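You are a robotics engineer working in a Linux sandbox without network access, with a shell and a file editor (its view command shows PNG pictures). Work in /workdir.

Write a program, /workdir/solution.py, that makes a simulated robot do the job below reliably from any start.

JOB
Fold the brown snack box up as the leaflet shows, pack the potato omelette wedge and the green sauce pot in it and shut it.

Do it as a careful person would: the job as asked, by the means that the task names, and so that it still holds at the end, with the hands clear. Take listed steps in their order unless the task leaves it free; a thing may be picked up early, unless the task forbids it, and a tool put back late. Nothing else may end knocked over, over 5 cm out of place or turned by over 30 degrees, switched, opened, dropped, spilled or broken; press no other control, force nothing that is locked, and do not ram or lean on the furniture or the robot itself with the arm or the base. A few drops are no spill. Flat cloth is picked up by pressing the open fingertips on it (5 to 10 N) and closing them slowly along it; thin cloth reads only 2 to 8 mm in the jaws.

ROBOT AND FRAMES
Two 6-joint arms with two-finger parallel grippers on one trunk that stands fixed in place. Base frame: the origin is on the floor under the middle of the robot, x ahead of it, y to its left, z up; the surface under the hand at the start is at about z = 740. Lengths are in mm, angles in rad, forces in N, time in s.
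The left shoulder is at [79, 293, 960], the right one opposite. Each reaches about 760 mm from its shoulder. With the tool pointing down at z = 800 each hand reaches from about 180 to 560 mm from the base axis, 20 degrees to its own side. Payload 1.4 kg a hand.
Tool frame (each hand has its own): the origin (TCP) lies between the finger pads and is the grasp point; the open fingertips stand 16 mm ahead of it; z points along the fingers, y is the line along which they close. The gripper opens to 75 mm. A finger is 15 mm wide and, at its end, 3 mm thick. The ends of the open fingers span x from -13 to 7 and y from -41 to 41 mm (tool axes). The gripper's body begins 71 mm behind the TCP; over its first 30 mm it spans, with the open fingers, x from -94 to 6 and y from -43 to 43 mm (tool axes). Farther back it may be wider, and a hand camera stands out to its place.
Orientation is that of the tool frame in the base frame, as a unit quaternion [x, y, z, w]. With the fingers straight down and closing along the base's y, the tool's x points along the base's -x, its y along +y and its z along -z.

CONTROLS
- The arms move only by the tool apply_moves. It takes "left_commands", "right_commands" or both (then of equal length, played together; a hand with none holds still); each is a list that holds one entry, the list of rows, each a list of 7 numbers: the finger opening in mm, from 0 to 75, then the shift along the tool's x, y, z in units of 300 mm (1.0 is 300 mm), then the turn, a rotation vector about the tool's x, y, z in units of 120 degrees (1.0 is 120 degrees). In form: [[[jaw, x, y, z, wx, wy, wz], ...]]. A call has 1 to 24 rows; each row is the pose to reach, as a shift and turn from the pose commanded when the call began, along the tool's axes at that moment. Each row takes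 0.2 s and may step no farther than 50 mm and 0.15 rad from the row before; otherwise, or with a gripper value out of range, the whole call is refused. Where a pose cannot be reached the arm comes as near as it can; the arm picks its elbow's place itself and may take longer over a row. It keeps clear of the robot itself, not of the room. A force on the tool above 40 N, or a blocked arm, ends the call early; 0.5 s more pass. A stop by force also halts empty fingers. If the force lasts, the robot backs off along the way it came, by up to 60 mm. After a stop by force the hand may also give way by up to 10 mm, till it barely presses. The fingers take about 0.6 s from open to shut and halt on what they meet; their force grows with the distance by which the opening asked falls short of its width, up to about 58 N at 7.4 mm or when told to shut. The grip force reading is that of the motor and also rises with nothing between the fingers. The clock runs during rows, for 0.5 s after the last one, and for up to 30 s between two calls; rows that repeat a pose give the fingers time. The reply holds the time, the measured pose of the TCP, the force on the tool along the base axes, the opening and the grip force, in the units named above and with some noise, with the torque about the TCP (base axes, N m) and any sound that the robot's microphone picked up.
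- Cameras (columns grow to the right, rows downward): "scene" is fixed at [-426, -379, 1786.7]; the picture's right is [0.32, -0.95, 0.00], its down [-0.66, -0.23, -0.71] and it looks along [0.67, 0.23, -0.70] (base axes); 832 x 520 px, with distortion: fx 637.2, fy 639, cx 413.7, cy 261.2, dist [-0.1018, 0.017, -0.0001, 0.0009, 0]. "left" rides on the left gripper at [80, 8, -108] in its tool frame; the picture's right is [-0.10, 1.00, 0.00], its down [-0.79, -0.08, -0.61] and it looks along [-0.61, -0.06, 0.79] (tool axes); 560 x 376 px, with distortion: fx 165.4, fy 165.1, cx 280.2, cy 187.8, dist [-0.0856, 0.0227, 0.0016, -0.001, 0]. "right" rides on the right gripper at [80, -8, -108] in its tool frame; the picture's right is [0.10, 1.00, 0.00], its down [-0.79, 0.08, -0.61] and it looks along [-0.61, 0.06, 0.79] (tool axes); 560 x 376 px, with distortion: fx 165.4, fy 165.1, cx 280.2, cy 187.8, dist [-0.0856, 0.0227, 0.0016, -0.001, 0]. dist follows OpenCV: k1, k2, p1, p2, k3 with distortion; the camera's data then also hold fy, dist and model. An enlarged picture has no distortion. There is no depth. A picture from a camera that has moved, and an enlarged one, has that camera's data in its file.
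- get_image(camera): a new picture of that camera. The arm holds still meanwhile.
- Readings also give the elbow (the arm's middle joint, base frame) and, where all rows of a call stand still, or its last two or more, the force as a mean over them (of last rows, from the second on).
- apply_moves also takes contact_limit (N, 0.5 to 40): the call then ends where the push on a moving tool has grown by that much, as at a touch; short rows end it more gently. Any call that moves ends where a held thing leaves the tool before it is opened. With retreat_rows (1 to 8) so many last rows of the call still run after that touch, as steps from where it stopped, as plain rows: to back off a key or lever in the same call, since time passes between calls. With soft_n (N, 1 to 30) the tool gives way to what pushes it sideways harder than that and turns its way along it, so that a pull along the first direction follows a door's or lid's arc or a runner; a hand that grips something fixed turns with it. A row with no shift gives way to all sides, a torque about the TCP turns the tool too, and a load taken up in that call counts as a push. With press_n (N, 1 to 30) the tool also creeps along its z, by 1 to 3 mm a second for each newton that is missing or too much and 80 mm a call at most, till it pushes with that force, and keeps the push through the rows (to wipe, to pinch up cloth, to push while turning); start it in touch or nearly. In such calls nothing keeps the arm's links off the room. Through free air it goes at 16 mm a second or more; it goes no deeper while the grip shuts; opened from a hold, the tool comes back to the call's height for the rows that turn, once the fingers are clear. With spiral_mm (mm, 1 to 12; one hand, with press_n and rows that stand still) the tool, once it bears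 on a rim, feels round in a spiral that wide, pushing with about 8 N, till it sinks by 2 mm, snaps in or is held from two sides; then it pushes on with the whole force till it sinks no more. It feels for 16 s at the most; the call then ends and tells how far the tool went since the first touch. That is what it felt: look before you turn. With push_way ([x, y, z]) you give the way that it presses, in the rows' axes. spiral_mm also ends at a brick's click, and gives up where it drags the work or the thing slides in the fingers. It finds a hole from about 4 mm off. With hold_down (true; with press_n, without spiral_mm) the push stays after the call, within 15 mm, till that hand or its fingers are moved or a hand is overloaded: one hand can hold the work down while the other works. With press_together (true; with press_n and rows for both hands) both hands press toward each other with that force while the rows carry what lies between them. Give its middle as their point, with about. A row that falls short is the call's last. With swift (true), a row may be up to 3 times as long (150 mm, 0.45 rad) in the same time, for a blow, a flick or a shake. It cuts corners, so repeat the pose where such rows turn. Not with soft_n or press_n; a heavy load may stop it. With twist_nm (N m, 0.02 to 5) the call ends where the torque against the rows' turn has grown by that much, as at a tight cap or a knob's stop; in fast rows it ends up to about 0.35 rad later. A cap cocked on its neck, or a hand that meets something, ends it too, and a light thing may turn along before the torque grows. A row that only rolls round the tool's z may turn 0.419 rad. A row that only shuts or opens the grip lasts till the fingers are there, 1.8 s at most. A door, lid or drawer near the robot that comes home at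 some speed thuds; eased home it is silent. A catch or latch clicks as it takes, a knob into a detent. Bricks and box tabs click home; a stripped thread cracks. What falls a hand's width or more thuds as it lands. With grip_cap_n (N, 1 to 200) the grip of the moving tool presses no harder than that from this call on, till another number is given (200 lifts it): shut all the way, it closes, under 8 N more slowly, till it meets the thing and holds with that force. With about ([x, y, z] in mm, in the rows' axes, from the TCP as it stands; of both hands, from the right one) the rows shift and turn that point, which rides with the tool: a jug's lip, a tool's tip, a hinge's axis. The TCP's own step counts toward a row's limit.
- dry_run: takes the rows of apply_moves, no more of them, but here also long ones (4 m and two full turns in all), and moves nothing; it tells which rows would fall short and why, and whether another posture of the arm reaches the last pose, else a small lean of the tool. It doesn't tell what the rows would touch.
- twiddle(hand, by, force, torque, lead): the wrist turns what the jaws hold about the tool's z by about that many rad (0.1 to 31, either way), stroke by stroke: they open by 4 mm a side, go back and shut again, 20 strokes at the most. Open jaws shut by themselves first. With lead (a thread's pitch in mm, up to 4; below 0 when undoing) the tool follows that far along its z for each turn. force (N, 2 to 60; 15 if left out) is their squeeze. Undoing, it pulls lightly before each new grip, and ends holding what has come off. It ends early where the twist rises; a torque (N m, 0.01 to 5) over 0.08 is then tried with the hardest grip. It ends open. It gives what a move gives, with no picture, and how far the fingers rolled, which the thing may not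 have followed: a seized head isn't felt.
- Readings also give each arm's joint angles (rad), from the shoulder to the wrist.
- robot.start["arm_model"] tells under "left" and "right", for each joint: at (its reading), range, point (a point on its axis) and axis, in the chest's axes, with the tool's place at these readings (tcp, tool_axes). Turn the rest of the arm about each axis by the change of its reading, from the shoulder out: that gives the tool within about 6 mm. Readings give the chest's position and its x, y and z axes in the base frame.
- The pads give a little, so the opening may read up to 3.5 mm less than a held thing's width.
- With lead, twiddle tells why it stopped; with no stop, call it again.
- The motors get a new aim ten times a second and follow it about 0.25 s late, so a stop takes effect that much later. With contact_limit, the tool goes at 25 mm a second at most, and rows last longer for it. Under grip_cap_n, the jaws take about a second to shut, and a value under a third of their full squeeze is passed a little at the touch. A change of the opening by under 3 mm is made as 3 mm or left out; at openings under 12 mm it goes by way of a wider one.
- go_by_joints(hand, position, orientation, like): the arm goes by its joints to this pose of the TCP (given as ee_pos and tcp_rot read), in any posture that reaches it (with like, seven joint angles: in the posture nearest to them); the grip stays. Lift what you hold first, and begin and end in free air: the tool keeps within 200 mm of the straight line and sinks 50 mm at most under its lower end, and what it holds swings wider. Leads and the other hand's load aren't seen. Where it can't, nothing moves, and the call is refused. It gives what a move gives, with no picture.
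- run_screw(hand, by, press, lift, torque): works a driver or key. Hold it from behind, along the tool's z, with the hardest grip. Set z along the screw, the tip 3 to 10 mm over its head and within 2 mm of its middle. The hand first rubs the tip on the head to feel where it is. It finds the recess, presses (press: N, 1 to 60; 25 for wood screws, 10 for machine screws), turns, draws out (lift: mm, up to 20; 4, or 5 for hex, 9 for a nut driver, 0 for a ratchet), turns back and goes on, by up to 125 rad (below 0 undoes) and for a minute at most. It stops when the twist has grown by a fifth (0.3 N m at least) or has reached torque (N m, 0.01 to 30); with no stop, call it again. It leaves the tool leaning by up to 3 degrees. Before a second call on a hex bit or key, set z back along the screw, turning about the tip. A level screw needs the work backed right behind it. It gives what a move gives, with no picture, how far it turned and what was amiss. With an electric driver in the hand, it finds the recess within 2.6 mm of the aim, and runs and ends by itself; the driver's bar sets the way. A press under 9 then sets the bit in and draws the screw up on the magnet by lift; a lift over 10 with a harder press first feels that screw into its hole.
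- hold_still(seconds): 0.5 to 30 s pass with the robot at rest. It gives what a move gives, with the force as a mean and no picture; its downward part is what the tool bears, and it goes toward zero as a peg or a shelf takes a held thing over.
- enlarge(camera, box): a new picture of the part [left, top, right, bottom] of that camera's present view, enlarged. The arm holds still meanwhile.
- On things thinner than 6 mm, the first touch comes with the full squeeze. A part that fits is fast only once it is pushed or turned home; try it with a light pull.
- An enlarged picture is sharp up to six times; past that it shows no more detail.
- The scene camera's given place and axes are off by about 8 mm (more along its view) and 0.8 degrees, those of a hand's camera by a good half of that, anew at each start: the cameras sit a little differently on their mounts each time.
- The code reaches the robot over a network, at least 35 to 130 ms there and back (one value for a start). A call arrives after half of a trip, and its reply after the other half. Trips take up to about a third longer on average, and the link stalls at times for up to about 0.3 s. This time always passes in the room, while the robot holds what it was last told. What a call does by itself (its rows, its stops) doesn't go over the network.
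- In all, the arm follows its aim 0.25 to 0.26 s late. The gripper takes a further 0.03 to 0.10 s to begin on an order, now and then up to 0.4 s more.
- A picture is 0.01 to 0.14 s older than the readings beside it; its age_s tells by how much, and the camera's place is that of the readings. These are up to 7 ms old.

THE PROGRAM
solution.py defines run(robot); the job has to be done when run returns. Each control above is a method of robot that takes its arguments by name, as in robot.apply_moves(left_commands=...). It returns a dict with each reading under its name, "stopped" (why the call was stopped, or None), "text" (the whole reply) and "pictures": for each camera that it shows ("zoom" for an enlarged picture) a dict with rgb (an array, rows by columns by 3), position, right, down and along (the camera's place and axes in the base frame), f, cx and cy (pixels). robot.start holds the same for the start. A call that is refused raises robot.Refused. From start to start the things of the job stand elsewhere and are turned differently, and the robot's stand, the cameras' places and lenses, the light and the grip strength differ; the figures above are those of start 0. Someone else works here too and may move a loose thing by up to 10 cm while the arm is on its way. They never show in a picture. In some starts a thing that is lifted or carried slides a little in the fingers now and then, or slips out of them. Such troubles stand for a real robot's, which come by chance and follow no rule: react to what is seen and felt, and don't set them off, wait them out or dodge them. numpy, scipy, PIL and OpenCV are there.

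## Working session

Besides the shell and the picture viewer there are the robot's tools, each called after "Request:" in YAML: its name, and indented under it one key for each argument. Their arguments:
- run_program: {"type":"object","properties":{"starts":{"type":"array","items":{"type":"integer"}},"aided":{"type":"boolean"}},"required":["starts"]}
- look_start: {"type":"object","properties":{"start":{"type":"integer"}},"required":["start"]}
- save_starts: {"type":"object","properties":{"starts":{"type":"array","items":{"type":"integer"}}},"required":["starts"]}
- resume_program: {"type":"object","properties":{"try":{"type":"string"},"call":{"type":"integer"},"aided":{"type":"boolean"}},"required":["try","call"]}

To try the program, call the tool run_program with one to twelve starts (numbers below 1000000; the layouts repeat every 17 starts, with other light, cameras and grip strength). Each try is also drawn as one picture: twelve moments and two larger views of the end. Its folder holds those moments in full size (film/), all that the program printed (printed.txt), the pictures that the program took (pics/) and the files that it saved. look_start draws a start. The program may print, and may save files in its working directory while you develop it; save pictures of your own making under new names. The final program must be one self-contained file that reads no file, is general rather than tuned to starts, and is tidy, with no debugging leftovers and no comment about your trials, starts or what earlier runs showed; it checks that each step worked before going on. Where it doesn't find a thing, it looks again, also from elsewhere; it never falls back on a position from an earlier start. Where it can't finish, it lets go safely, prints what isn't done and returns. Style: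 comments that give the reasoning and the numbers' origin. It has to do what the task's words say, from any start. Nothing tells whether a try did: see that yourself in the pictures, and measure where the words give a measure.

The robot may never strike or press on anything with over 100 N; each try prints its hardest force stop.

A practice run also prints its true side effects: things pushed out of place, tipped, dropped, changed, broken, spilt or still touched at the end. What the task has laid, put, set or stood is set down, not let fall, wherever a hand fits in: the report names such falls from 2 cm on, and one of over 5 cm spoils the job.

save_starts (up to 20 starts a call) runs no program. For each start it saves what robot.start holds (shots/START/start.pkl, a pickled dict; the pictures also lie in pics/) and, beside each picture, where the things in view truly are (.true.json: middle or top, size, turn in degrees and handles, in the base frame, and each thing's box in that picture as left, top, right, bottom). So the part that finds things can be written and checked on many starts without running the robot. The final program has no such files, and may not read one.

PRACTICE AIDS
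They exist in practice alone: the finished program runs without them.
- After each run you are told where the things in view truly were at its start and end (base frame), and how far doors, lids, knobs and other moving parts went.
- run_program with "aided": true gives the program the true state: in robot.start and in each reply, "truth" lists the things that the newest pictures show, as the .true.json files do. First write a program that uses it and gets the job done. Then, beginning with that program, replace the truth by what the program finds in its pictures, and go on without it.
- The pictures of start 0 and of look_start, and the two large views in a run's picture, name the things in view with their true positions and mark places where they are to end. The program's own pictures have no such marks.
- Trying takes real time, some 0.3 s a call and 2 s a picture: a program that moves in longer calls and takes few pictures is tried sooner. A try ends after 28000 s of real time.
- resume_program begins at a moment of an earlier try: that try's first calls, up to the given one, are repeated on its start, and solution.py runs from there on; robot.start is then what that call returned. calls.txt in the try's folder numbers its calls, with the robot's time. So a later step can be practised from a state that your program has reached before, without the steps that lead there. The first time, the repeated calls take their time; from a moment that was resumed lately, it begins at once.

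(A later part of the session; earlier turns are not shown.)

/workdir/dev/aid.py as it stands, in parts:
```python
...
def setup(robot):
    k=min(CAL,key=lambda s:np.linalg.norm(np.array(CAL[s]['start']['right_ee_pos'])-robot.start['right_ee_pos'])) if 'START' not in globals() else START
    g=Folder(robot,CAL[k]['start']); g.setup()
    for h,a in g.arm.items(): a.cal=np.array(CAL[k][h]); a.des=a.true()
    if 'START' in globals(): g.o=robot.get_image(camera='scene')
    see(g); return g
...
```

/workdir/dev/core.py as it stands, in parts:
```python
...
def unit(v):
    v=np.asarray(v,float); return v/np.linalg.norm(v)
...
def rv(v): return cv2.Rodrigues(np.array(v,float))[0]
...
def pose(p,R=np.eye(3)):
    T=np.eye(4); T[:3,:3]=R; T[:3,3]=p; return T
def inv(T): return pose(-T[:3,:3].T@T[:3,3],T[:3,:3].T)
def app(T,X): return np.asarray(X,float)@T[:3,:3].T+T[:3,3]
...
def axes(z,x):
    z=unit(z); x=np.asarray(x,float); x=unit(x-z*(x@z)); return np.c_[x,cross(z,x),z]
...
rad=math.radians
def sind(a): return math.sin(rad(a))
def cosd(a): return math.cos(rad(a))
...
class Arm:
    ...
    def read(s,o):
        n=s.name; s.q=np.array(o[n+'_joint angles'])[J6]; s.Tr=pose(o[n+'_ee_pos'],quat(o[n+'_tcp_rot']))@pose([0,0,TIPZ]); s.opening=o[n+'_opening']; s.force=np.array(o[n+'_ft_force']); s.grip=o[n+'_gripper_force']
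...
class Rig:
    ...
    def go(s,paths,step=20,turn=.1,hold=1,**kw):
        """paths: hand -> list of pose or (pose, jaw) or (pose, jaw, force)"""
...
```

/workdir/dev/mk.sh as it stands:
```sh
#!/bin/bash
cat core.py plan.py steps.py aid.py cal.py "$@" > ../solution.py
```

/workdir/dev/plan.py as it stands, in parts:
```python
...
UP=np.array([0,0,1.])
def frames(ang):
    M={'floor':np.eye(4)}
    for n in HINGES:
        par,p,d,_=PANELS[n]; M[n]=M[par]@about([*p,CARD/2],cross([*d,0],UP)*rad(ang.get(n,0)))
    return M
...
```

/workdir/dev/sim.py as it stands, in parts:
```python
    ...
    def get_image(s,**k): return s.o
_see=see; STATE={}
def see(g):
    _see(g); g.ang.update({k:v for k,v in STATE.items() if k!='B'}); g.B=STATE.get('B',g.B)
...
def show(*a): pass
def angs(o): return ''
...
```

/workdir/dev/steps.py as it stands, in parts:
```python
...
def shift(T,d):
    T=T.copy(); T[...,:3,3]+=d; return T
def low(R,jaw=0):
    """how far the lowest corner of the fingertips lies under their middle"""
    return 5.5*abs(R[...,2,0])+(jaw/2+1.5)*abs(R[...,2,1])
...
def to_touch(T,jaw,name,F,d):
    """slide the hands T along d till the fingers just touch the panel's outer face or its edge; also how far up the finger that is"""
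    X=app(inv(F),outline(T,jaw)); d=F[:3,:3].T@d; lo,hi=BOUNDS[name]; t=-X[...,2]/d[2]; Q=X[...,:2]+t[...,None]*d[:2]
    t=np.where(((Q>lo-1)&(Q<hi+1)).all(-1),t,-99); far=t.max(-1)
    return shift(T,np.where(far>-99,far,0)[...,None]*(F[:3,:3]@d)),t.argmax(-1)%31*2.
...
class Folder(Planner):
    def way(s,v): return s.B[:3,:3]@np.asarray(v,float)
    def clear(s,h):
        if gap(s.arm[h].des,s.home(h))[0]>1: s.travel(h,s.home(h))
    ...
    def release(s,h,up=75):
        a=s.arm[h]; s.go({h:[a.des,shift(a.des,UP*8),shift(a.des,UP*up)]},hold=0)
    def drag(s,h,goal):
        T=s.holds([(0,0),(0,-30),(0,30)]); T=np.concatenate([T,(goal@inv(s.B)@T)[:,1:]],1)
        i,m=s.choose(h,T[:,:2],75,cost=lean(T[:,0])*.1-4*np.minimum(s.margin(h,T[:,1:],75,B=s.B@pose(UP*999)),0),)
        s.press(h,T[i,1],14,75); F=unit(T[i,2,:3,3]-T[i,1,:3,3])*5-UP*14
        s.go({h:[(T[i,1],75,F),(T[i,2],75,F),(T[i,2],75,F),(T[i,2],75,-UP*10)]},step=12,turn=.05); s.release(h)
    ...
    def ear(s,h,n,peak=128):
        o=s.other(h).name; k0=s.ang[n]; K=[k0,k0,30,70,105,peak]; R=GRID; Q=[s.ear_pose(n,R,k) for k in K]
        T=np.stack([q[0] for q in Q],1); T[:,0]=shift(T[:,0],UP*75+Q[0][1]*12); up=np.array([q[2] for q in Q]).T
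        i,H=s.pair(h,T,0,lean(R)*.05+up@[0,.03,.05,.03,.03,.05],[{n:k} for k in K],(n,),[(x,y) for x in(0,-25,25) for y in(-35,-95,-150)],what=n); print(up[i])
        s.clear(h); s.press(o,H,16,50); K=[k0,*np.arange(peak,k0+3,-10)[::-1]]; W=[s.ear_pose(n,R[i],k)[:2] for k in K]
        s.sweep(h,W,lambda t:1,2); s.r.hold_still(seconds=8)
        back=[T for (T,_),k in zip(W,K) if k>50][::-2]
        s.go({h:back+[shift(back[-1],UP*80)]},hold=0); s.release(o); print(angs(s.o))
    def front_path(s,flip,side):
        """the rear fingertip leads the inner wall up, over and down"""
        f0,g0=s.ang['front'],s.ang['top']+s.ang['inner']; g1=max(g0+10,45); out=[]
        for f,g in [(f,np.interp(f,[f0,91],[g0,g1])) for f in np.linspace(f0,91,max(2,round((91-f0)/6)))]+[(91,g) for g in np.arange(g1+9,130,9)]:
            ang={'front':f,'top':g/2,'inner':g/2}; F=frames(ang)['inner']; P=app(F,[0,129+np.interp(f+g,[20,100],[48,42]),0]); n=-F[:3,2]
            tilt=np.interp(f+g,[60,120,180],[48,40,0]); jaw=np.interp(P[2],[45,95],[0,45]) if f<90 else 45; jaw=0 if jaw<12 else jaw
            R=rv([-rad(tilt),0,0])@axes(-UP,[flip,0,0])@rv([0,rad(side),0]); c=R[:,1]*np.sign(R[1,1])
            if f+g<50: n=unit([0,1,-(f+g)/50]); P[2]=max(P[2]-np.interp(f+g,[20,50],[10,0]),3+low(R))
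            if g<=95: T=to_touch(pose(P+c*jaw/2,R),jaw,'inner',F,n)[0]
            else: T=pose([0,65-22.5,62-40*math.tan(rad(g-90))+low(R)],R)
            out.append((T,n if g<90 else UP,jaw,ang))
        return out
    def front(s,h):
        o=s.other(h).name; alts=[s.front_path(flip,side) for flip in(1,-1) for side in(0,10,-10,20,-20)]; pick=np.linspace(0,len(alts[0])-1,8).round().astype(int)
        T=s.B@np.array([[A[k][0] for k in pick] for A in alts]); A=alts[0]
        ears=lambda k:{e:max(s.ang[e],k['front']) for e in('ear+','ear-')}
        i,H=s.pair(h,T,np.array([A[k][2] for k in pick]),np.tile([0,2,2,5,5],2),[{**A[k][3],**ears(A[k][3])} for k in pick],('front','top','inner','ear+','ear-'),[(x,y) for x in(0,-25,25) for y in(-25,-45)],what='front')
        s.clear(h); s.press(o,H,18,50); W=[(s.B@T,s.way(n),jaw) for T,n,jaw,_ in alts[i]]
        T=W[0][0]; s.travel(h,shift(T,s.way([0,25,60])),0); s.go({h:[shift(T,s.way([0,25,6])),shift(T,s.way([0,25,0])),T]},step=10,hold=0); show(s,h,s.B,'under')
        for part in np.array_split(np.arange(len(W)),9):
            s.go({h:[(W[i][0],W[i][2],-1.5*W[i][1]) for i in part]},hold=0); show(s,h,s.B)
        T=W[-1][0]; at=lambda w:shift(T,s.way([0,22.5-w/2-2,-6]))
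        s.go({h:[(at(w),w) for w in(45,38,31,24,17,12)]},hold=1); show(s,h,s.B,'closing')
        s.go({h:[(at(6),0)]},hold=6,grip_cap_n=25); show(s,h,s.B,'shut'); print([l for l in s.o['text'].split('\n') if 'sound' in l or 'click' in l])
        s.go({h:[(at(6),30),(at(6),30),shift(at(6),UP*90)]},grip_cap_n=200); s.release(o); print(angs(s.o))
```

View /workdir/pics/m.png

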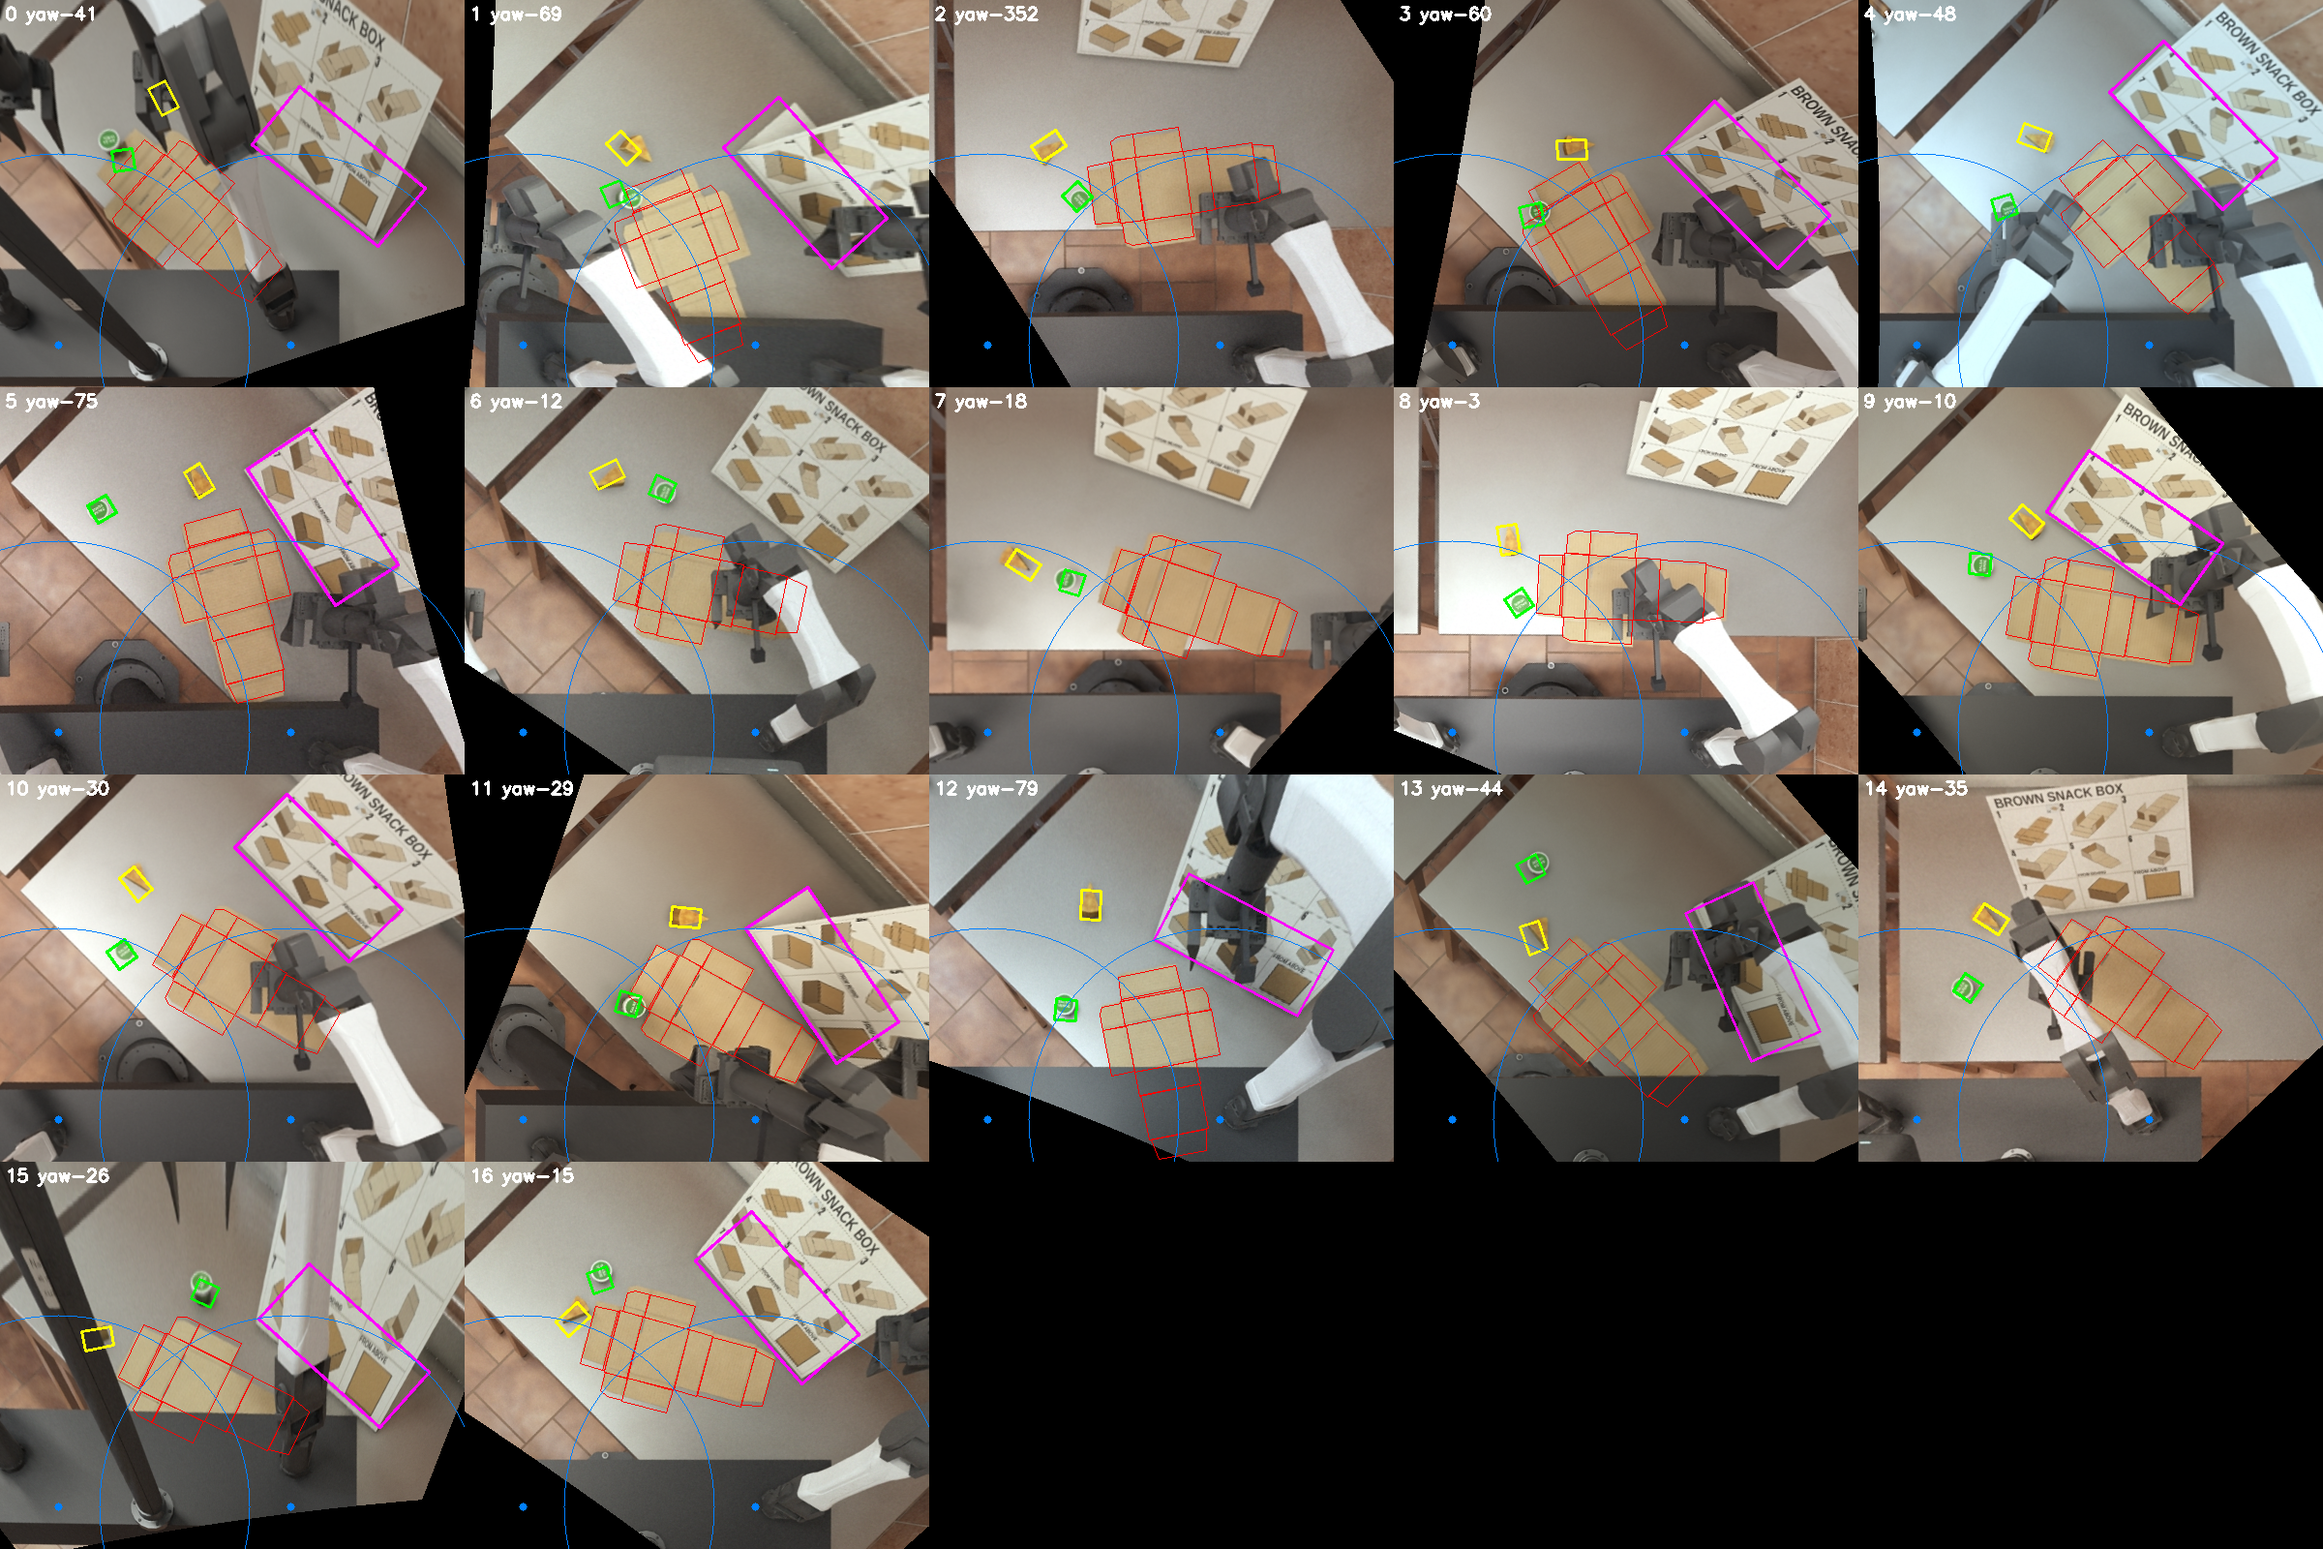

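```bash
cd /workdir/dev
python - <<'E'
s=open('steps.py').read()
s=s.replace("up@[0,.03,.05,.03,.03,.05]","up@[0,.1,.3,.1,.1,.2]")
s=s.replace("""        s.go({h:[(at(6),30),(at(6),30),shift(at(6),UP*90)]},grip_cap_n=200); s.release(o); print(angs(s.o))""","""        for z in(3,6,9,12): s.go({h:[(shift(at(6),-UP*z),0)]},hold=2); show(s,h,s.B,'down')
        s.go({h:[(at(6),30),(at(6),30),shift(at(6),UP*90)]},grip_cap_n=200); s.release(o); print(angs(s.o))""")
open('steps.py','w').write(s)
E
cat > e16.py <<'E'
START=16
def run(robot):
    g=setup(robot); g.clear('left'); g.drag('right',pose([335,-35,740],rv([0,0,rad(-12)]))); see(g); print(angs(g.o))
    for n in('ear+','ear-'):
        g.clear('right'); g.ear('left',n); see(g)
    g.front('left')
E
./mk.sh e16.py; python sim.py 16 2>&1 | tail -12 | cut -c1-250
```

```text
[ 0.  0. 10. 18.  0.  0.]
Traceback (most recent call last):
  File "/workdir/dev/sim.py", line 34, in <module>
    t=time.time(); r=Fake(int(sys.argv[1])); run(r); print('calls',r.n,'cpu',round(time.time()-t))
                                             ~~~^^^
  File "<string>", line 416, in run
  File "/workdir/dev/sim.py", line 29, in new
    r=old(s,*a,**k); f(*a); return True,60
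  File "<string>", line 353, in ear
  File "<string>", line 332, in sweep
  File "<string>", line 250, in travel
ValueError: cannot convert float NaN to integer
```

```bash
cd /workdir/dev; sed -i "s/_see=see; STATE={}/_see=see; STATE=dict(globals().get('PRE',{}))/" sim.py; sed -i "1a PRE={'wall+':88,'wall-':85,'inner':12,'flap':17}" e16.py; ./mk.sh e16.py; python sim.py 16 2>&1 | tail -12 | cut -c1-250
```

```text
ear+ left z[-0.0, -0.4, -0.9] x[-0.5, -0.8, 0.4] p[45. 37. 13.] hold z[0.0, 0.0, -1.0] x[0.7, -0.7, 0.0] p[  25. -150.    2.] [12. 24. 40.] {'wedge': 12, 'box': 14}
[40. 40.  0.  0.  0.  0.]

ear- left z[0.2, -0.4, -0.9] x[-0.5, -0.8, 0.2] p[-44.  39.  15.] hold z[0.0, 0.0, -1.0] x[-1.0, 0.3, 0.0] p[  25. -150.    2.] [15. 24. 87.] {}
[12. 12.  0.  0.  0.  0.]

front left z[0.0, 0.0, -1.0] x[-1.0, -0.0, 0.0] p[ 0. 43. 33.] hold z[-0.3, 0.3, -0.9] x[-0.6, 0.6, 0.5] p[-25. -45.   4.] [16. 13. 11.] {}
[]

calls 49 cpu 6
```

Request:
resume_program:
  try: "029_start16"
  call: 100
  aided: true

```text
start 16: the program ran to its end; ended at 469 s after 53 calls; force stops 0; side effects: snack box is still touched; picture: runs/030_start16/film.png
truly, at the start (base frame, mm): brown snack box middle [454.0, -51.0, 741.0], turned 165.0 degrees; potato omelette wedge middle [543.0, 170.0, 752.0], turned -49.0 degrees; brown snack box inside top [454.0, -53.0, 742.0], turned 165.0 degrees; green sauce pot middle [644.0, 100.0, 752.0], turned -161.0 degrees; brown snack box lid flap middle [383.0, -310.0, 741.0], turned to 0.0 degrees (shut 90.0, open 0.0); leaflet middle [599.0, -357.0, 873.0], turned -139.0 degrees; brown snack box lid middle [406.0, -228.0, 741.0], turned to -0.0 degrees (shut 90.0, open 0.0); brown snack box back wall middle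 [429.0, -141.0, 741.0], turned to -0.0 degrees (shut 90.0, open 0.0)
truly, at the end (base frame, mm): brown snack box middle [351.0, -41.0, 741.0], turned 166.0 degrees; potato omelette wedge middle [543.0, 170.0, 752.0], turned -49.0 degrees; brown snack box inside top [351.0, -43.0, 742.0], turned 166.0 degrees; green sauce pot middle [644.0, 100.0, 752.0], turned -161.0 degrees; brown snack box back wall middle [329.0, -132.0, 741.0], turned to 0.0 degrees (shut 90.0, open 0.0); brown snack box inner wall middle [375.0, 53.0, 824.0], turned to 42.4 degrees (shut 90.0, open 0.0); brown snack box right side wall middle [268.0, -21.0, 772.0], turned to 81.7 degrees (shut 90.0, open 0.0); brown snack box wall top middle [376.0, 58.0, 792.0], turned to 6.4 degrees (shut 90.0, open 0.0); brown snack box front wall middle [371.0, 38.0, 765.0], turned to 51.8 degrees (shut 90.0, open 0.0); brown snack box right ear middle [312.0, 34.0, 776.0], turned to 81.5 degrees (shut 90.0, open 0.0); brown snack box left ear middle [422.0, 7.0, 776.0], turned to 81.5 degrees (shut 90.0, open 0.0); brown snack box lid middle [308.0, -219.0, 741.0], turned to -0.0 degrees (shut 90.0, open 0.0); brown snack box left side wall middle [434.0, -62.0, 772.0], turned to 81.7 degrees (shut 90.0, open 0.0); brown snack box lid flap middle [288.0, -300.0, 749.0], turned to 16.9 degrees (shut 90.0, open 0.0); leaflet middle [599.0, -357.0, 873.0], turned -139.0 degrees
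truly, parts that move: brown snack box lid flap turns from 90 (shut) to 0 (open) degrees: 0 at the start, 0 to 16.9 on the way, 16.9 at the end; brown snack box lid turns from 90 (shut) to 0 (open) degrees: -0 at the start, -0 to 0.1 on the way, -0 at the end; brown snack box back wall turns from 90 (shut) to 0 (open) degrees: -0 at the start, -0.1 to 0.3 on the way, 0 at the end; brown snack box left side wall turns from 90 (shut) to 0 (open) degrees: 21.8 at the start, 21.8 to 151.4 on the way, 81.7 at the end; brown snack box right side wall turns from 90 (shut) to 0 (open) degrees: 13.2 at the start, 13.2 to 145.9 on the way, 81.7 at the end; brown snack box front wall turns from 90 (shut) to 0 (open) degrees: 0 at the start, -1.1 to 93.2 on the way, 51.8 at the end; brown snack box left ear turns from 90 (shut) to 0 (open) degrees: 0 at the start, -24.1 to 131.8 on the way, 81.5 at the end; brown snack box right ear turns from 90 (shut) to 0 (open) degrees: 0 at the start, -9.8 to 133.5 on the way, 81.5 at the end
41 741 166 t0
t447  l p [ -2. 170.  30.] err [-2. -1. -1.] jaw 0 G 46 | ear+=78 ear-=79 flap=17 front=7 inner=22 top=6 wall+=84 wall-=80 box 351 -41 741 166 t0
t449  l p [ -2. 151.  64.] err [-2. -3.  0.] jaw 27 G 0 | ear+=78 ear-=79 flap=17 front=29 inner=26 top=9 wall+=84 wall-=80 box 351 -41 741 166 t0
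t450  l p [ -2. 122.  83.] err [-2. -4.  2.] jaw 46 G 0 | ear+=81 ear-=80 flap=17 front=52 inner=26 top=9 wall+=81 wall-=79 box 351 -41 741 166 t0
t451  l p [-3. 84. 90.] err [-3. -3. -0.] jaw 46 G 0 | ear+=86 ear-=86 flap=17 front=75 inner=25 top=8 wall+=79 wall-=77 box 351 -41 741 166 t0
t452  l p [-1. 50. 87.] err [-1.  0. -0.] jaw 46 G 0 | ear+=98 ear-=96 flap=17 front=92 inner=30 top=12 wall+=79 wall-=77 box 351 -41 741 166 t0
t454  l p [-1. 40. 78.] err [-1. -0.  1.] jaw 46 G 0 | ear+=105 ear-=103 flap=17 front=93 inner=47 top=19 wall+=79 wall-=78 box 351 -41 741 166 t0
t456  l p [-1. 39. 78.] err [-1.  1. 11.] jaw 45 G 0 | ear+=106 ear-=104 flap=17 front=93 inner=55 top=17 wall+=79 wall-=78 box 351 -41 741 166 t0
t456  l p [-1. 39. 72.] err [-1. -4. 22.] jaw 46 G 0 | ear+=106 ear-=104 flap=17 front=93 inner=64 top=13 wall+=79 wall-=79 box 351 -41 741 166 t0
t457  l p [-1. 38. 68.] err [-1. -5. 35.] jaw 45 G 0 | ear+=106 ear-=105 flap=17 front=93 inner=68 top=13 wall+=80 wall-=80 box 351 -41 741 166 t0
t459 closing l p [ 1. 34. 66.] err [  1. -23.  38.] jaw 12 G 0 | ear+=107 ear-=106 flap=17 front=93 inner=68 top=15 wall+=80 wall-=80 box 351 -41 741 166 t0
t461 shut l p [ 1. 39. 65.] err [  1. -21.  38.] jaw 0 G 2 | ear+=107 ear-=107 flap=17 front=93 inner=69 top=16 wall+=81 wall-=81 box 351 -41 741 166 t0
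[]
t462 down l p [ 1. 39. 65.] err [  1. -21.  40.] jaw 0 G 2 | ear+=107 ear-=107 flap=17 front=93 inner=70 top=16 wall+=81 wall-=81 box 351 -41 741 166 t0
t464 down l p [ 1. 39. 64.] err [  1. -21.  42.] jaw 0 G 2 | ear+=107 ear-=107 flap=17 front=93 inner=72 top=16 wall+=82 wall-=81 box 351 -41 741 166 t0
t465 down l p [ 2. 39. 64.] err [  2. -21.  45.] jaw 0 G 2 | ear+=107 ear-=107 flap=17 front=93 inner=72 top=16 wall+=82 wall-=82 box 351 -41 741 166 t0
t466 down l p [ 2. 39. 64.] err [  2. -21.  48.] jaw 0 G 2 | ear+=108 ear-=107 flap=17 front=93 inner=72 top=16 wall+=82 wall-=82 box 351 -41 741 166 t0
STOP None ["right hand out of reach, approached as far as the arm can: row 1 (row 1: the arm would meet the robot's body; short by 6.0 mm and 0.017 rad)"]
ear+=82 ear-=82 flap=17 front=52 inner=42 top=6 wall+=82 wall-=82 box 351 -41 741 166 t0
```

```bash
cd /workdir; head -14 runs/030_start16/printed.txt | cut -c1-220; cat runs/030_start16/calls.txt | sed -n 101,160p | awk '{printf "%s:%s ", $1,$2}'; ls runs/030_start16/film
```

```text
ear+=-9 ear-=-1 flap=17 inner=12 wall+=88 wall-=84 box 351 -41 741 166 t0
ear+ left z[-0.0, -0.4, -0.9] x[-0.5, -0.8, 0.4] p[45. 37. 13.] hold z[0.0, 0.0, -1.0] x[0.5, -0.9, 0.0] p[  25. -150.    2.] [12. 24. 33.] {'wedge': 12, 'box': 14}
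[46. 46.  0.  0.  0.  0.]
t379  l p [45. 86. 11.] err [-3. -2. -2.] jaw 0 G 46 | ear+=61 ear-=-1 flap=17 front=-1 inner=12 wall+=92 wall-=84 box 351 -41 741 166 t0
t381  l p [47. 34. 16.] err [ 2. -3.  2.] jaw 0 G 46 | ear+=131 ear-=-1 flap=17 inner=12 wall+=84 wall-=84 box 351 -41 741 166 t0
ear+=78 ear-=-1 flap=17 inner=12 wall+=84 wall-=84 box 351 -41 741 166 t0
ear- left z[0.2, -0.4, -0.9] x[-0.5, -0.8, 0.2] p[-44.  39.  15.] hold z[0.0, 0.0, -1.0] x[-0.0, -1.0, 0.0] p[  25. -150.    2.] [16. 17. 86.] {}
[12. 12.  0.  0.  0.  0.]
t418  l p [-48.  85.  15.] err [ 1. -1. -0.] jaw 0 G 46 | ear+=78 ear-=58 flap=17 inner=12 wall+=84 wall-=86 box 351 -41 741 166 t0
t420  l p [-47.  36.  15.] err [-3. -3. -0.] jaw 0 G 46 | ear+=78 ear-=132 flap=17 inner=12 wall+=84 wall-=80 box 351 -41 741 166 t0
ear+=78 ear-=79 flap=17 inner=12 wall+=84 wall-=80 box 351 -41 741 166 t0
front left z[0.2, -0.0, -1.0] x[-1.0, -0.0, -0.2] p[-0. 42. 34.] hold z[0.2, 0.6, -0.8] x[-0.2, -0.7, -0.6] p[-25. -45.   5.] [16. 14. 13.] {}
STOP None ["right hand out of reach, approached as far as the arm can: row 9 (row 9: the arm would meet the robot's body; short by 4.0 mm and 0.017 rad)"]
t446 under l p [ -2. 181.   2.] err [-2.  0. -2.] jaw 0 G 46 | ear+=78 ear-=79 flap=17 inner=12 wall+=84 wall-=80 box 351 -41 741 166 t0
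101:342.8 102:343.6 103:346.9 104:347.8 105:349.8 106:352.4 107:354.9 108:356.7 109:359.6 110:364.9 111:367.8 112:370.4 113:374.1 114:376.7 115:378.9 116:380.8 117:389.4 118:391.5 119:393.3 120:396.5 121:399.7 122:404.3 123:408.1 124:410.6 125:413.4 126:415.9 127:417.9 128:419.9 129:428.4 130:430.6 131:432.3 132:436.3 133:438.4 134:440.8 135:443.7 136:446.2 137:447.4 138:448.6 139:449.7 140:450.9 141:452.4 142:454.2 143:455.5 144:456.4 145:457.4 146:459.3 147:461.3 148:462.4 149:463.6 150:464.8 151:465.9 152:468.1 153:468.9 00_266s.png
01_282s.png
02_301s.png
03_319s.png
04_338s.png
05_343s.png
06_365s.png
07_389s.png
08_411s.png
09_432s.png
10_455s.png
11_469s.png
```

```bash
cd /workdir/dev; python - <<'E'
s=open('steps.py').read()
s=s.replace("np.arange(g1+9,130,9)","np.arange(g1+9,166,9)").replace("[0,45]) if f<90 else 45","[0,54]) if f<90 else 54")
s=s.replace("else: T=pose([0,65-22.5,62-40*math.tan(rad(g-90))+low(R)],R)","else: y=60.5-42*cosd(g-90); jaw=71-y; T=pose([0,y+jaw/2,66.5-42*sind(g-90)+low(R)],R)")
s=s.replace("ang={'front':f,'top':g/2,'inner':g/2}","ang={'front':f,'top':min(g/4,20),'inner':g-min(g/4,20)}")
a=s.index("        T=W[-1][0]; at=lambda w"); 
s=s[:a]+'''        T=W[-1][0]; T=shift(T,s.way([0,59.5-app(inv(s.B),T[:3,3])[1],0]))
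        s.go({h:[(T,12)]},hold=1); show(s,h,s.B,'closing')
        s.go({h:[(T,0)]},hold=6,grip_cap_n=25); show(s,h,s.B,'shut')
        s.release(o); s.clear(o); return T
'''
open('steps.py','w').write(s)
E
cat > e16.py <<'E'
START=16
PRE={'wall+':84,'wall-':80,'inner':12,'flap':17,'ear+':78,'ear-':79,'B':pose([351,-41,740],rv([0,0,rad(-14)]))}
def run(robot):
    g=setup(robot); h='left'; a=g.arm[h]
    g.front(h); T=a.des; show(g,h,g.B,'alone')
    g.go({h:[(T,0)]},hold=6,grip_cap_n=58); show(g,h,g.B,'hard')
    R0=(inv(g.B)@T)[:3,:3]
    def at(k,gapw=7):
        R=rv([rad(k),0,0])@R0; c=np.array([0,cosd(k),sind(k)]); tip=np.array([0,55.5,25]); w=(np.array([0,55.5+gapw,65])-tip)@c
        return g.B@pose(tip+c*w/2,R),w
    for k in(10,20,30,40):
        T,w=at(k); g.go({h:[(T,w+1,-UP*k*.1)]},hold=2,grip_cap_n=200); show(g,h,g.B,f'roll{k} w{w:.0f}')
    for F,d in((8,0),(14,1),(20,2),(26,3),(30,5)):
        g.go({h:[(shift(T,-UP*d/2),w-d,-UP*F)]},hold=3); show(g,h,g.B,f'F{F}')
    g.go({h:[(T,w+15),(shift(T,g.way([0,-10,10])),w+15),(shift(T,g.way([0,-20,80])),w+15)]}); show(g,h,g.B,'off')
E
./mk.sh e16.py; python sim.py 16 2>&1 | tail -12 | cut -c1-250
```

```text
front left z[0.2, -0.0, -1.0] x[-1.0, -0.0, -0.2] p[ 0. 59. 28.] hold z[0.2, 0.6, -0.8] x[-0.2, -0.7, -0.6] p[-25. -45.   5.] [15. 14. 16.] {}
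Traceback (most recent call last):
  File "/workdir/dev/sim.py", line 34, in <module>
    t=time.time(); r=Fake(int(sys.argv[1])); run(r); print('calls',r.n,'cpu',round(time.time()-t))
                                             ~~~^^^
  File "<string>", line 425, in run
  File "<string>", line 91, in go
RuntimeError: UNREACH left [362.5   5.  855. ] 43 [0.97, 1.26, 0.56, 1.54, 2.19, 0.79]
```

```bash
cd /workdir/dev; python - <<'E'
s=open('e16.py').read()
a=s.index("    g.go({h:[(T,w+15)")
s=s[:a]+"    g.go({h:[(T,w+6)]+[(at(k)[0],at(k)[1]+8) for k in(30,20,10,0)]+[shift(at(0)[0],UP*70)]}); show(g,h,g.B,'off')\n"
open('e16.py','w').write(s)
E
./mk.sh e16.py; python sim.py 16 2>&1 | tail -12 | cut -c1-250
```

```text
front left z[0.2, -0.0, -1.0] x[-1.0, -0.0, -0.2] p[ 0. 59. 28.] hold z[0.2, 0.6, -0.8] x[-0.2, -0.7, -0.6] p[-25. -45.   5.] [15. 14. 16.] {}
calls 30 cpu 2
```

Request:
resume_program:
  try: "030_start16"
  call: 131
  aided: true

```text
start 16: the program ran to its end; ended at 486 s after 33 calls; force stops 1, the hardest at 42 N; side effects: snack box front is still touched; snack box inner is still touched; picture: runs/031_start16/film.png
truly, at the start (base frame, mm): brown snack box middle [454.0, -51.0, 741.0], turned 165.0 degrees; potato omelette wedge middle [543.0, 170.0, 752.0], turned -49.0 degrees; brown snack box inside top [454.0, -53.0, 742.0], turned 165.0 degrees; green sauce pot middle [644.0, 100.0, 752.0], turned -161.0 degrees; brown snack box lid flap middle [383.0, -310.0, 741.0], turned to 0.0 degrees (shut 90.0, open 0.0); leaflet middle [599.0, -357.0, 873.0], turned -139.0 degrees; brown snack box lid middle [406.0, -228.0, 741.0], turned to -0.0 degrees (shut 90.0, open 0.0); brown snack box back wall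 middle [429.0, -141.0, 741.0], turned to -0.0 degrees (shut 90.0, open 0.0)
truly, at the end (base frame, mm): brown snack box middle [355.0, -35.0, 756.0], turned 166.0 degrees; potato omelette wedge middle [543.0, 170.0, 752.0], turned -49.0 degrees; brown snack box inside top [355.0, -36.0, 757.0], turned 166.0 degrees; green sauce pot middle [644.0, 100.0, 752.0], turned -161.0 degrees; brown snack box wall top middle [368.0, 17.0, 827.0], turned to 17.6 degrees (shut 90.0, open 0.0); brown snack box inner wall middle [363.0, -4.0, 807.0], turned to 113.7 degrees (shut 90.0, open 0.0); brown snack box front wall middle [369.0, 22.0, 794.0], turned to 89.7 degrees (shut 90.0, open 0.0); brown snack box right ear middle [316.0, 32.0, 796.0], turned to 89.6 degrees (shut 90.0, open 0.0); brown snack box left ear middle [421.0, 6.0, 796.0], turned to 89.6 degrees (shut 90.0, open 0.0); brown snack box right side wall middle [273.0, -18.0, 787.0], turned to 85.3 degrees (shut 90.0, open 0.0); brown snack box left side wall middle [435.0, -59.0, 787.0], turned to 85.3 degrees (shut 90.0, open 0.0); brown snack box back wall middle [332.0, -125.0, 747.0], turned to 2.9 degrees (shut 90.0, open 0.0); brown snack box lid middle [310.0, -211.0, 743.0], turned to 1.9 degrees (shut 90.0, open 0.0); brown snack box lid flap middle [290.0, -293.0, 748.0], turned to 16.9 degrees (shut 90.0, open 0.0); leaflet middle [599.0, -357.0, 873.0], turned -139.0 degrees
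truly, parts that move: brown snack box lid flap turns from 90 (shut) to 0 (open) degrees: 0 at the start, 0 to 16.9 on the way, 16.9 at the end; brown snack box lid turns from 90 (shut) to 0 (open) degrees: -0 at the start, -0 to 1.9 on the way, 1.9 at the end; brown snack box back wall turns from 90 (shut) to 0 (open) degrees: -0 at the start, -0 to 2.9 on the way, 2.9 at the end; brown snack box left ear turns from 90 (shut) to 0 (open) degrees: -9.4 at the start, -9.4 to 131.8 on the way, 89.6 at the end; brown snack box front wall turns from 90 (shut) to 0 (open) degrees: -0 at the start, -1.1 to 93.8 on the way, 89.7 at the end; brown snack box wall top turns from 90 (shut) to 0 (open) degrees: 0.2 at the start, 0.2 to 22.7 on the way, 17.6 at the end; brown snack box inner wall turns from 90 (shut) to 0 (open) degrees: 12.1 at the start, 12.1 to 113.7 on the way, 113.7 at the end; brown snack box right side wall turns from 90 (shut) to 0 (open) degrees: 85 at the start, 76.9 to 85.9 on the way, 85.3 at the end
=17 wall+=80 wall-=80 box 351 -41 741 166 t0
t461 closing l p [-1. 38. 66.] err [ -1. -22.  39.] jaw 12 G 1 | ear+=110 ear-=110 flap=17 front=94 inner=62 top=19 wall+=80 wall-=80 box 351 -41 741 166 t0
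t463 shut l p [ 0. 42. 66.] err [  0. -18.  38.] jaw 0 G 44 | ear+=111 ear-=110 flap=17 front=94 inner=62 top=21 wall+=80 wall-=80 box 351 -41 741 166 t0
t468 alone l p [ 0. 41. 65.] err [  0. -19.  37.] jaw 0 G 44 | ear+=111 ear-=111 flap=17 front=93 inner=65 top=21 wall+=81 wall-=81 box 351 -42 741 166 t0
t470 hard l p [ 0. 41. 64.] err [  0. -18.  37.] jaw 0 G 44 | ear+=111 ear-=111 flap=17 front=93 inner=66 top=21 wall+=82 wall-=82 box 351 -42 741 166 t0
t472 roll10 w14 l p [ 5. 43. 65.] err [  5. -19.  39.] jaw 15 G 0 | ear+=111 ear-=111 flap=17 front=93 inner=68 top=20 wall+=82 wall-=82 box 355 -42 741 166 t0
t473 roll20 w20 l p [ 5. 46. 67.] err [  5. -19.  39.] jaw 21 G 0 | ear+=111 ear-=111 flap=17 front=93 inner=70 top=19 wall+=82 wall-=82 box 355 -42 741 166 t0
t474 roll30 w26 l p [ 5. 47. 70.] err [  5. -20.  38.] jaw 26 G 0 | ear+=111 ear-=111 flap=17 front=93 inner=72 top=18 wall+=82 wall-=82 box 355 -42 741 166 t0
t476 roll40 w31 l p [ 5. 48. 73.] err [  5. -20.  38.] jaw 32 G 0 | ear+=111 ear-=111 flap=17 front=93 inner=74 top=16 wall+=82 wall-=82 box 355 -42 741 166 t0
t477 F8 l p [ 5. 47. 72.] err [  5. -20.  37.] jaw 32 G 0 | ear+=111 ear-=111 flap=17 front=93 inner=75 top=16 wall+=83 wall-=83 box 355 -42 741 166 t0
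t479 F14 l p [ 5. 46. 70.] err [  5. -21.  36.] jaw 32 G 0 | ear+=111 ear-=111 flap=17 front=93 inner=76 top=16 wall+=83 wall-=83 box 355 -42 741 166 t0
t480 F20 l p [ 4. 47. 66.] err [  4. -20.  32.] jaw 27 G 0 | ear+=110 ear-=110 flap=17 front=92 inner=77 top=16 wall+=84 wall-=84 box 356 -40 741 166 t0
t481 F26 l p [ 2. 47. 61.] err [  2. -20.  27.] jaw 27 G 0 | ear+=110 ear-=110 flap=17 front=92 inner=78 top=17 wall+=84 wall-=84 box 356 -40 741 166 t0
STOP stopped in row 2 (left hand): the force on the tool passed its limit at 42 N (the readings are from after the stop); the commanded pose is now the measured one []
t482 F30 l p [-0. 58. 77.] err [0. 0. 0.] jaw 28 G 0 | ear+=89 ear-=89 flap=17 front=87 inner=77 top=17 wall+=84 wall-=84 box 352 -36 741 167 t0
STOP stopped in row 16 (left hand): the held thing left the tool; the commanded pose is now the measured one []
t486 off l p [ 3. 54. 77.] err [0. 0. 0.] jaw 15 G 4 | back=3 ear+=90 ear-=90 flap=17 front=90 inner=114 lid=2 top=18 wall+=85 wall-=85 box 355 -35 756 166 t7
```

```bash
cd /workdir/dev; python - <<'E'
s=open('steps.py').read()
a=s.index("    def front_path(s,flip,side):"); b=s.index("    def front(s,h):")
s=s[:a]+'''    def front_path(s,flip,side):
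        """the rear fingertip leads the inner wall up, over and down"""
        f0,g0=s.ang['front'],s.ang['top']+s.ang['inner']; g1=max(g0+10,40); out=[]
        for f,g in [(f,np.interp(f,[f0,84],[g0,g1])) for f in np.linspace(f0,84,max(2,round((84-f0)/6)))]+[(np.interp(g,[55,90,135,170],[84,76,76,82]),g) for g in np.arange(g1+9,172,9)]:
            ang={'front':f,'top':min(g/4,20),'inner':g-min(g/4,20)}; F=frames(ang)['inner']; P=app(F,[0,129+np.interp(f+g,[20,100],[48,42]),0]); n=-F[:3,2]
            tilt=np.interp(f+g,[60,120,170],[48,40,0]); jaw=np.interp(P[2],[45,95],[0,52]) if g<=g1 else 52 if f+g<180 else app(F,[0,129,0])[1]+11-P[1]; jaw=0 if jaw<12 else jaw
            R=rv([-rad(tilt),0,0])@axes(-UP,[flip,0,0])@rv([0,rad(side),0]); c=R[:,1]*np.sign(R[1,1])
            if f+g<50: n=unit([0,1,-(f+g)/50]); P[2]=max(P[2]-np.interp(f+g,[20,50],[10,0]),3+low(R))
            T=to_touch(pose(P+c*jaw/2,R),jaw,'inner',F,n)[0] if f+g<180 else pose(P+c*jaw/2+UP*low(R),R)
            out.append((T,n,jaw,ang))
        return out
'''+s[b:]
s=s.replace("np.array_split(np.arange(len(W)),9)","np.array_split(np.arange(len(W)),12)").replace("-1.5*W[i][1]","-1*W[i][1]")
open('steps.py','w').write(s)
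E
./mk.sh e16.py; python sim.py 16 2>&1 | tail -12 | cut -c1-250
```

```text
front left z[0.2, -0.0, -1.0] x[-1.0, -0.0, -0.2] p[ 0. 67. 30.] hold z[0.0, 0.6, -0.8] x[-0.0, -0.8, -0.6] p[  0. -45.   5.] [15. 20. 24.] {}
calls 32 cpu 2
```

Request:
resume_program:
  try: "030_start16"
  call: 131
  aided: true

```text
start 16: the program ran to its end; ended at 489 s after 35 calls; force stops 0; side effects: none; picture: runs/032_start16/film.png
truly, at the start (base frame, mm): brown snack box middle [454.0, -51.0, 741.0], turned 165.0 degrees; potato omelette wedge middle [543.0, 170.0, 752.0], turned -49.0 degrees; brown snack box inside top [454.0, -53.0, 742.0], turned 165.0 degrees; green sauce pot middle [644.0, 100.0, 752.0], turned -161.0 degrees; brown snack box lid flap middle [383.0, -310.0, 741.0], turned to 0.0 degrees (shut 90.0, open 0.0); leaflet middle [599.0, -357.0, 873.0], turned -139.0 degrees; brown snack box lid middle [406.0, -228.0, 741.0], turned to -0.0 degrees (shut 90.0, open 0.0); brown snack box back wall middle [429.0, -141.0, 741.0], turned to -0.0 degrees (shut 90.0, open 0.0)
truly, at the end (base frame, mm): brown snack box middle [329.0, -146.0, 754.0], turned 168.0 degrees; potato omelette wedge middle [543.0, 170.0, 752.0], turned -49.0 degrees; brown snack box inside top [329.0, -147.0, 755.0], turned 168.0 degrees; green sauce pot middle [644.0, 100.0, 752.0], turned -161.0 degrees; brown snack box inner wall middle [351.0, -42.0, 811.0], turned to 66.4 degrees (shut 90.0, open 0.0); brown snack box wall top middle [352.0, -36.0, 780.0], turned to 1.2 degrees (shut 90.0, open 0.0); brown snack box front wall middle [346.0, -62.0, 760.0], turned to 48.6 degrees (shut 90.0, open 0.0); brown snack box right ear middle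 [290.0, -68.0, 773.0], turned to 83.5 degrees (shut 90.0, open 0.0); brown snack box left ear middle [395.0, -91.0, 772.0], turned to 85.5 degrees (shut 90.0, open 0.0); brown snack box left side wall middle [411.0, -157.0, 784.0], turned to 87.3 degrees (shut 90.0, open 0.0); brown snack box right side wall middle [248.0, -123.0, 784.0], turned to 85.1 degrees (shut 90.0, open 0.0); brown snack box back wall middle [310.0, -236.0, 761.0], turned to -21.3 degrees (shut 90.0, open 0.0); brown snack box lid middle [293.0, -323.0, 749.0], turned to 2.1 degrees (shut 90.0, open 0.0); brown snack box lid flap middle [275.0, -405.0, 745.0], turned to 15.2 degrees (shut 90.0, open 0.0); leaflet middle [599.0, -357.0, 873.0], turned -139.0 degrees
truly, parts that move: brown snack box lid flap turns from 90 (shut) to 0 (open) degrees: 0 at the start, 0 to 16.9 on the way, 15.2 at the end; brown snack box lid turns from 90 (shut) to 0 (open) degrees: -0 at the start, -1.2 to 2.1 on the way, 2.1 at the end; brown snack box back wall turns from 90 (shut) to 0 (open) degrees: -0 at the start, -53.6 to 0.1 on the way, -21.3 at the end; brown snack box right ear turns from 90 (shut) to 0 (open) degrees: 78.6 at the start, 78.6 to 99.5 on the way, 83.5 at the end; brown snack box front wall turns from 90 (shut) to 0 (open) degrees: -0.2 at the start, -0.2 to 91.6 on the way, 48.6 at the end; brown snack box wall top turns from 90 (shut) to 0 (open) degrees: 0.2 at the start, 0.2 to 14.7 on the way, 1.2 at the end; brown snack box right side wall turns from 90 (shut) to 0 (open) degrees: 79.8 at the start, 77 to 87.1 on the way, 85.1 at the end; brown snack box left ear turns from 90 (shut) to 0 (open) degrees: 77.6 at the start, 77.6 to 99.5 on the way, 85.5 at the end
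[ 1. 49. 66.] err [  1. -16.  28.] jaw 40 G 1 | ear+=95 ear-=98 flap=17 front=91 inner=78 top=7 wall+=81 wall-=80 box 351 -41 741 166 t0
t462  l p [ 2. 48. 64.] err [  2. -19.  34.] jaw 28 G 6 | ear+=96 ear-=98 flap=17 front=91 inner=81 top=7 wall+=81 wall-=81 box 351 -41 741 166 t0
t463 closing l p [ 4. 53. 65.] err [ 4. -7. 35.] jaw 13 G 3 | ear+=96 ear-=98 flap=17 front=91 inner=80 top=9 wall+=82 wall-=82 box 351 -42 741 166 t0
t465 shut l p [ 5. 55. 65.] err [ 5. -5. 36.] jaw 0 G 3 | ear+=99 ear-=99 flap=17 front=92 inner=75 top=13 wall+=82 wall-=82 box 351 -42 741 166 t0
t470 alone l p [ 5. 55. 65.] err [ 5. -5. 36.] jaw 0 G 4 | ear+=99 ear-=99 flap=17 front=92 inner=75 top=14 wall+=82 wall-=82 box 351 -42 741 166 t0
t472 hard l p [ 5. 55. 65.] err [ 5. -5. 36.] jaw 0 G 3 | ear+=100 ear-=100 flap=17 front=92 inner=75 top=14 wall+=82 wall-=82 box 351 -42 741 166 t0
t474 roll10 w14 l p [ 8. 54. 66.] err [ 8. -9. 40.] jaw 15 G 0 | ear+=97 ear-=97 flap=17 front=91 inner=78 top=12 wall+=82 wall-=82 box 352 -47 741 166 t0
t475 roll20 w20 l p [ 9. 57. 68.] err [ 9. -8. 40.] jaw 21 G 0 | ear+=97 ear-=97 flap=17 front=91 inner=80 top=12 wall+=82 wall-=82 box 352 -48 741 166 t0
t476 roll30 w26 l p [ 9. 63. 71.] err [ 9. -3. 40.] jaw 26 G 0 | ear+=89 ear-=89 flap=17 front=86 inner=86 top=11 wall+=82 wall-=82 box 352 -47 741 166 t0
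t478 roll40 w31 l p [ 7. 90. 69.] err [ 7. 22. 34.] jaw 32 G 0 | back=-2 ear+=89 ear-=89 flap=17 front=85 inner=92 lid=-1 top=6 wall+=82 wall-=82 box 352 -45 773 166 t31
t479 F8 l p [ 7. 90. 67.] err [ 7. 23. 32.] jaw 31 G 0 | back=-2 ear+=89 ear-=89 flap=17 front=85 inner=93 lid=-1 top=8 wall+=83 wall-=83 box 353 -44 774 166 t32
t481 F14 l p [ 6. 92. 63.] err [ 6. 25. 29.] jaw 31 G 0 | back=-2 ear+=89 ear-=89 flap=17 front=86 inner=99 lid=-1 top=6 wall+=84 wall-=84 box 353 -42 778 167 t37
t482 F20 l p [ 5. 96. 57.] err [ 5. 29. 23.] jaw 30 G 0 | back=-8 ear+=89 ear-=89 flap=17 front=87 inner=107 lid=-1 top=5 wall+=85 wall-=85 box 354 -38 784 167 t45
t483 F26 l p [ 2. 89. 40.] err [ 2. 21.  7.] jaw 26 G 0 | back=-53 ear+=89 ear-=89 flap=17 front=88 inner=116 lid=-1 top=8 wall+=87 wall-=87 box 354 -41 795 169 t61
t485 F30 l p [ 2. 88. 39.] err [ 2. 21.  6.] jaw 26 G 0 | back=-54 ear+=89 ear-=89 flap=17 front=88 inner=117 lid=-1 top=8 wall+=87 wall-=87 box 354 -41 795 169 t61
t489 off l p [ 0. 61. 95.] err [ 0.  2. -0.] jaw 15 G 0 | back=-21 ear+=86 ear-=84 flap=15 front=49 inner=66 lid=2 top=1 wall+=87 wall-=85 box 329 -146 754 168 t12
```

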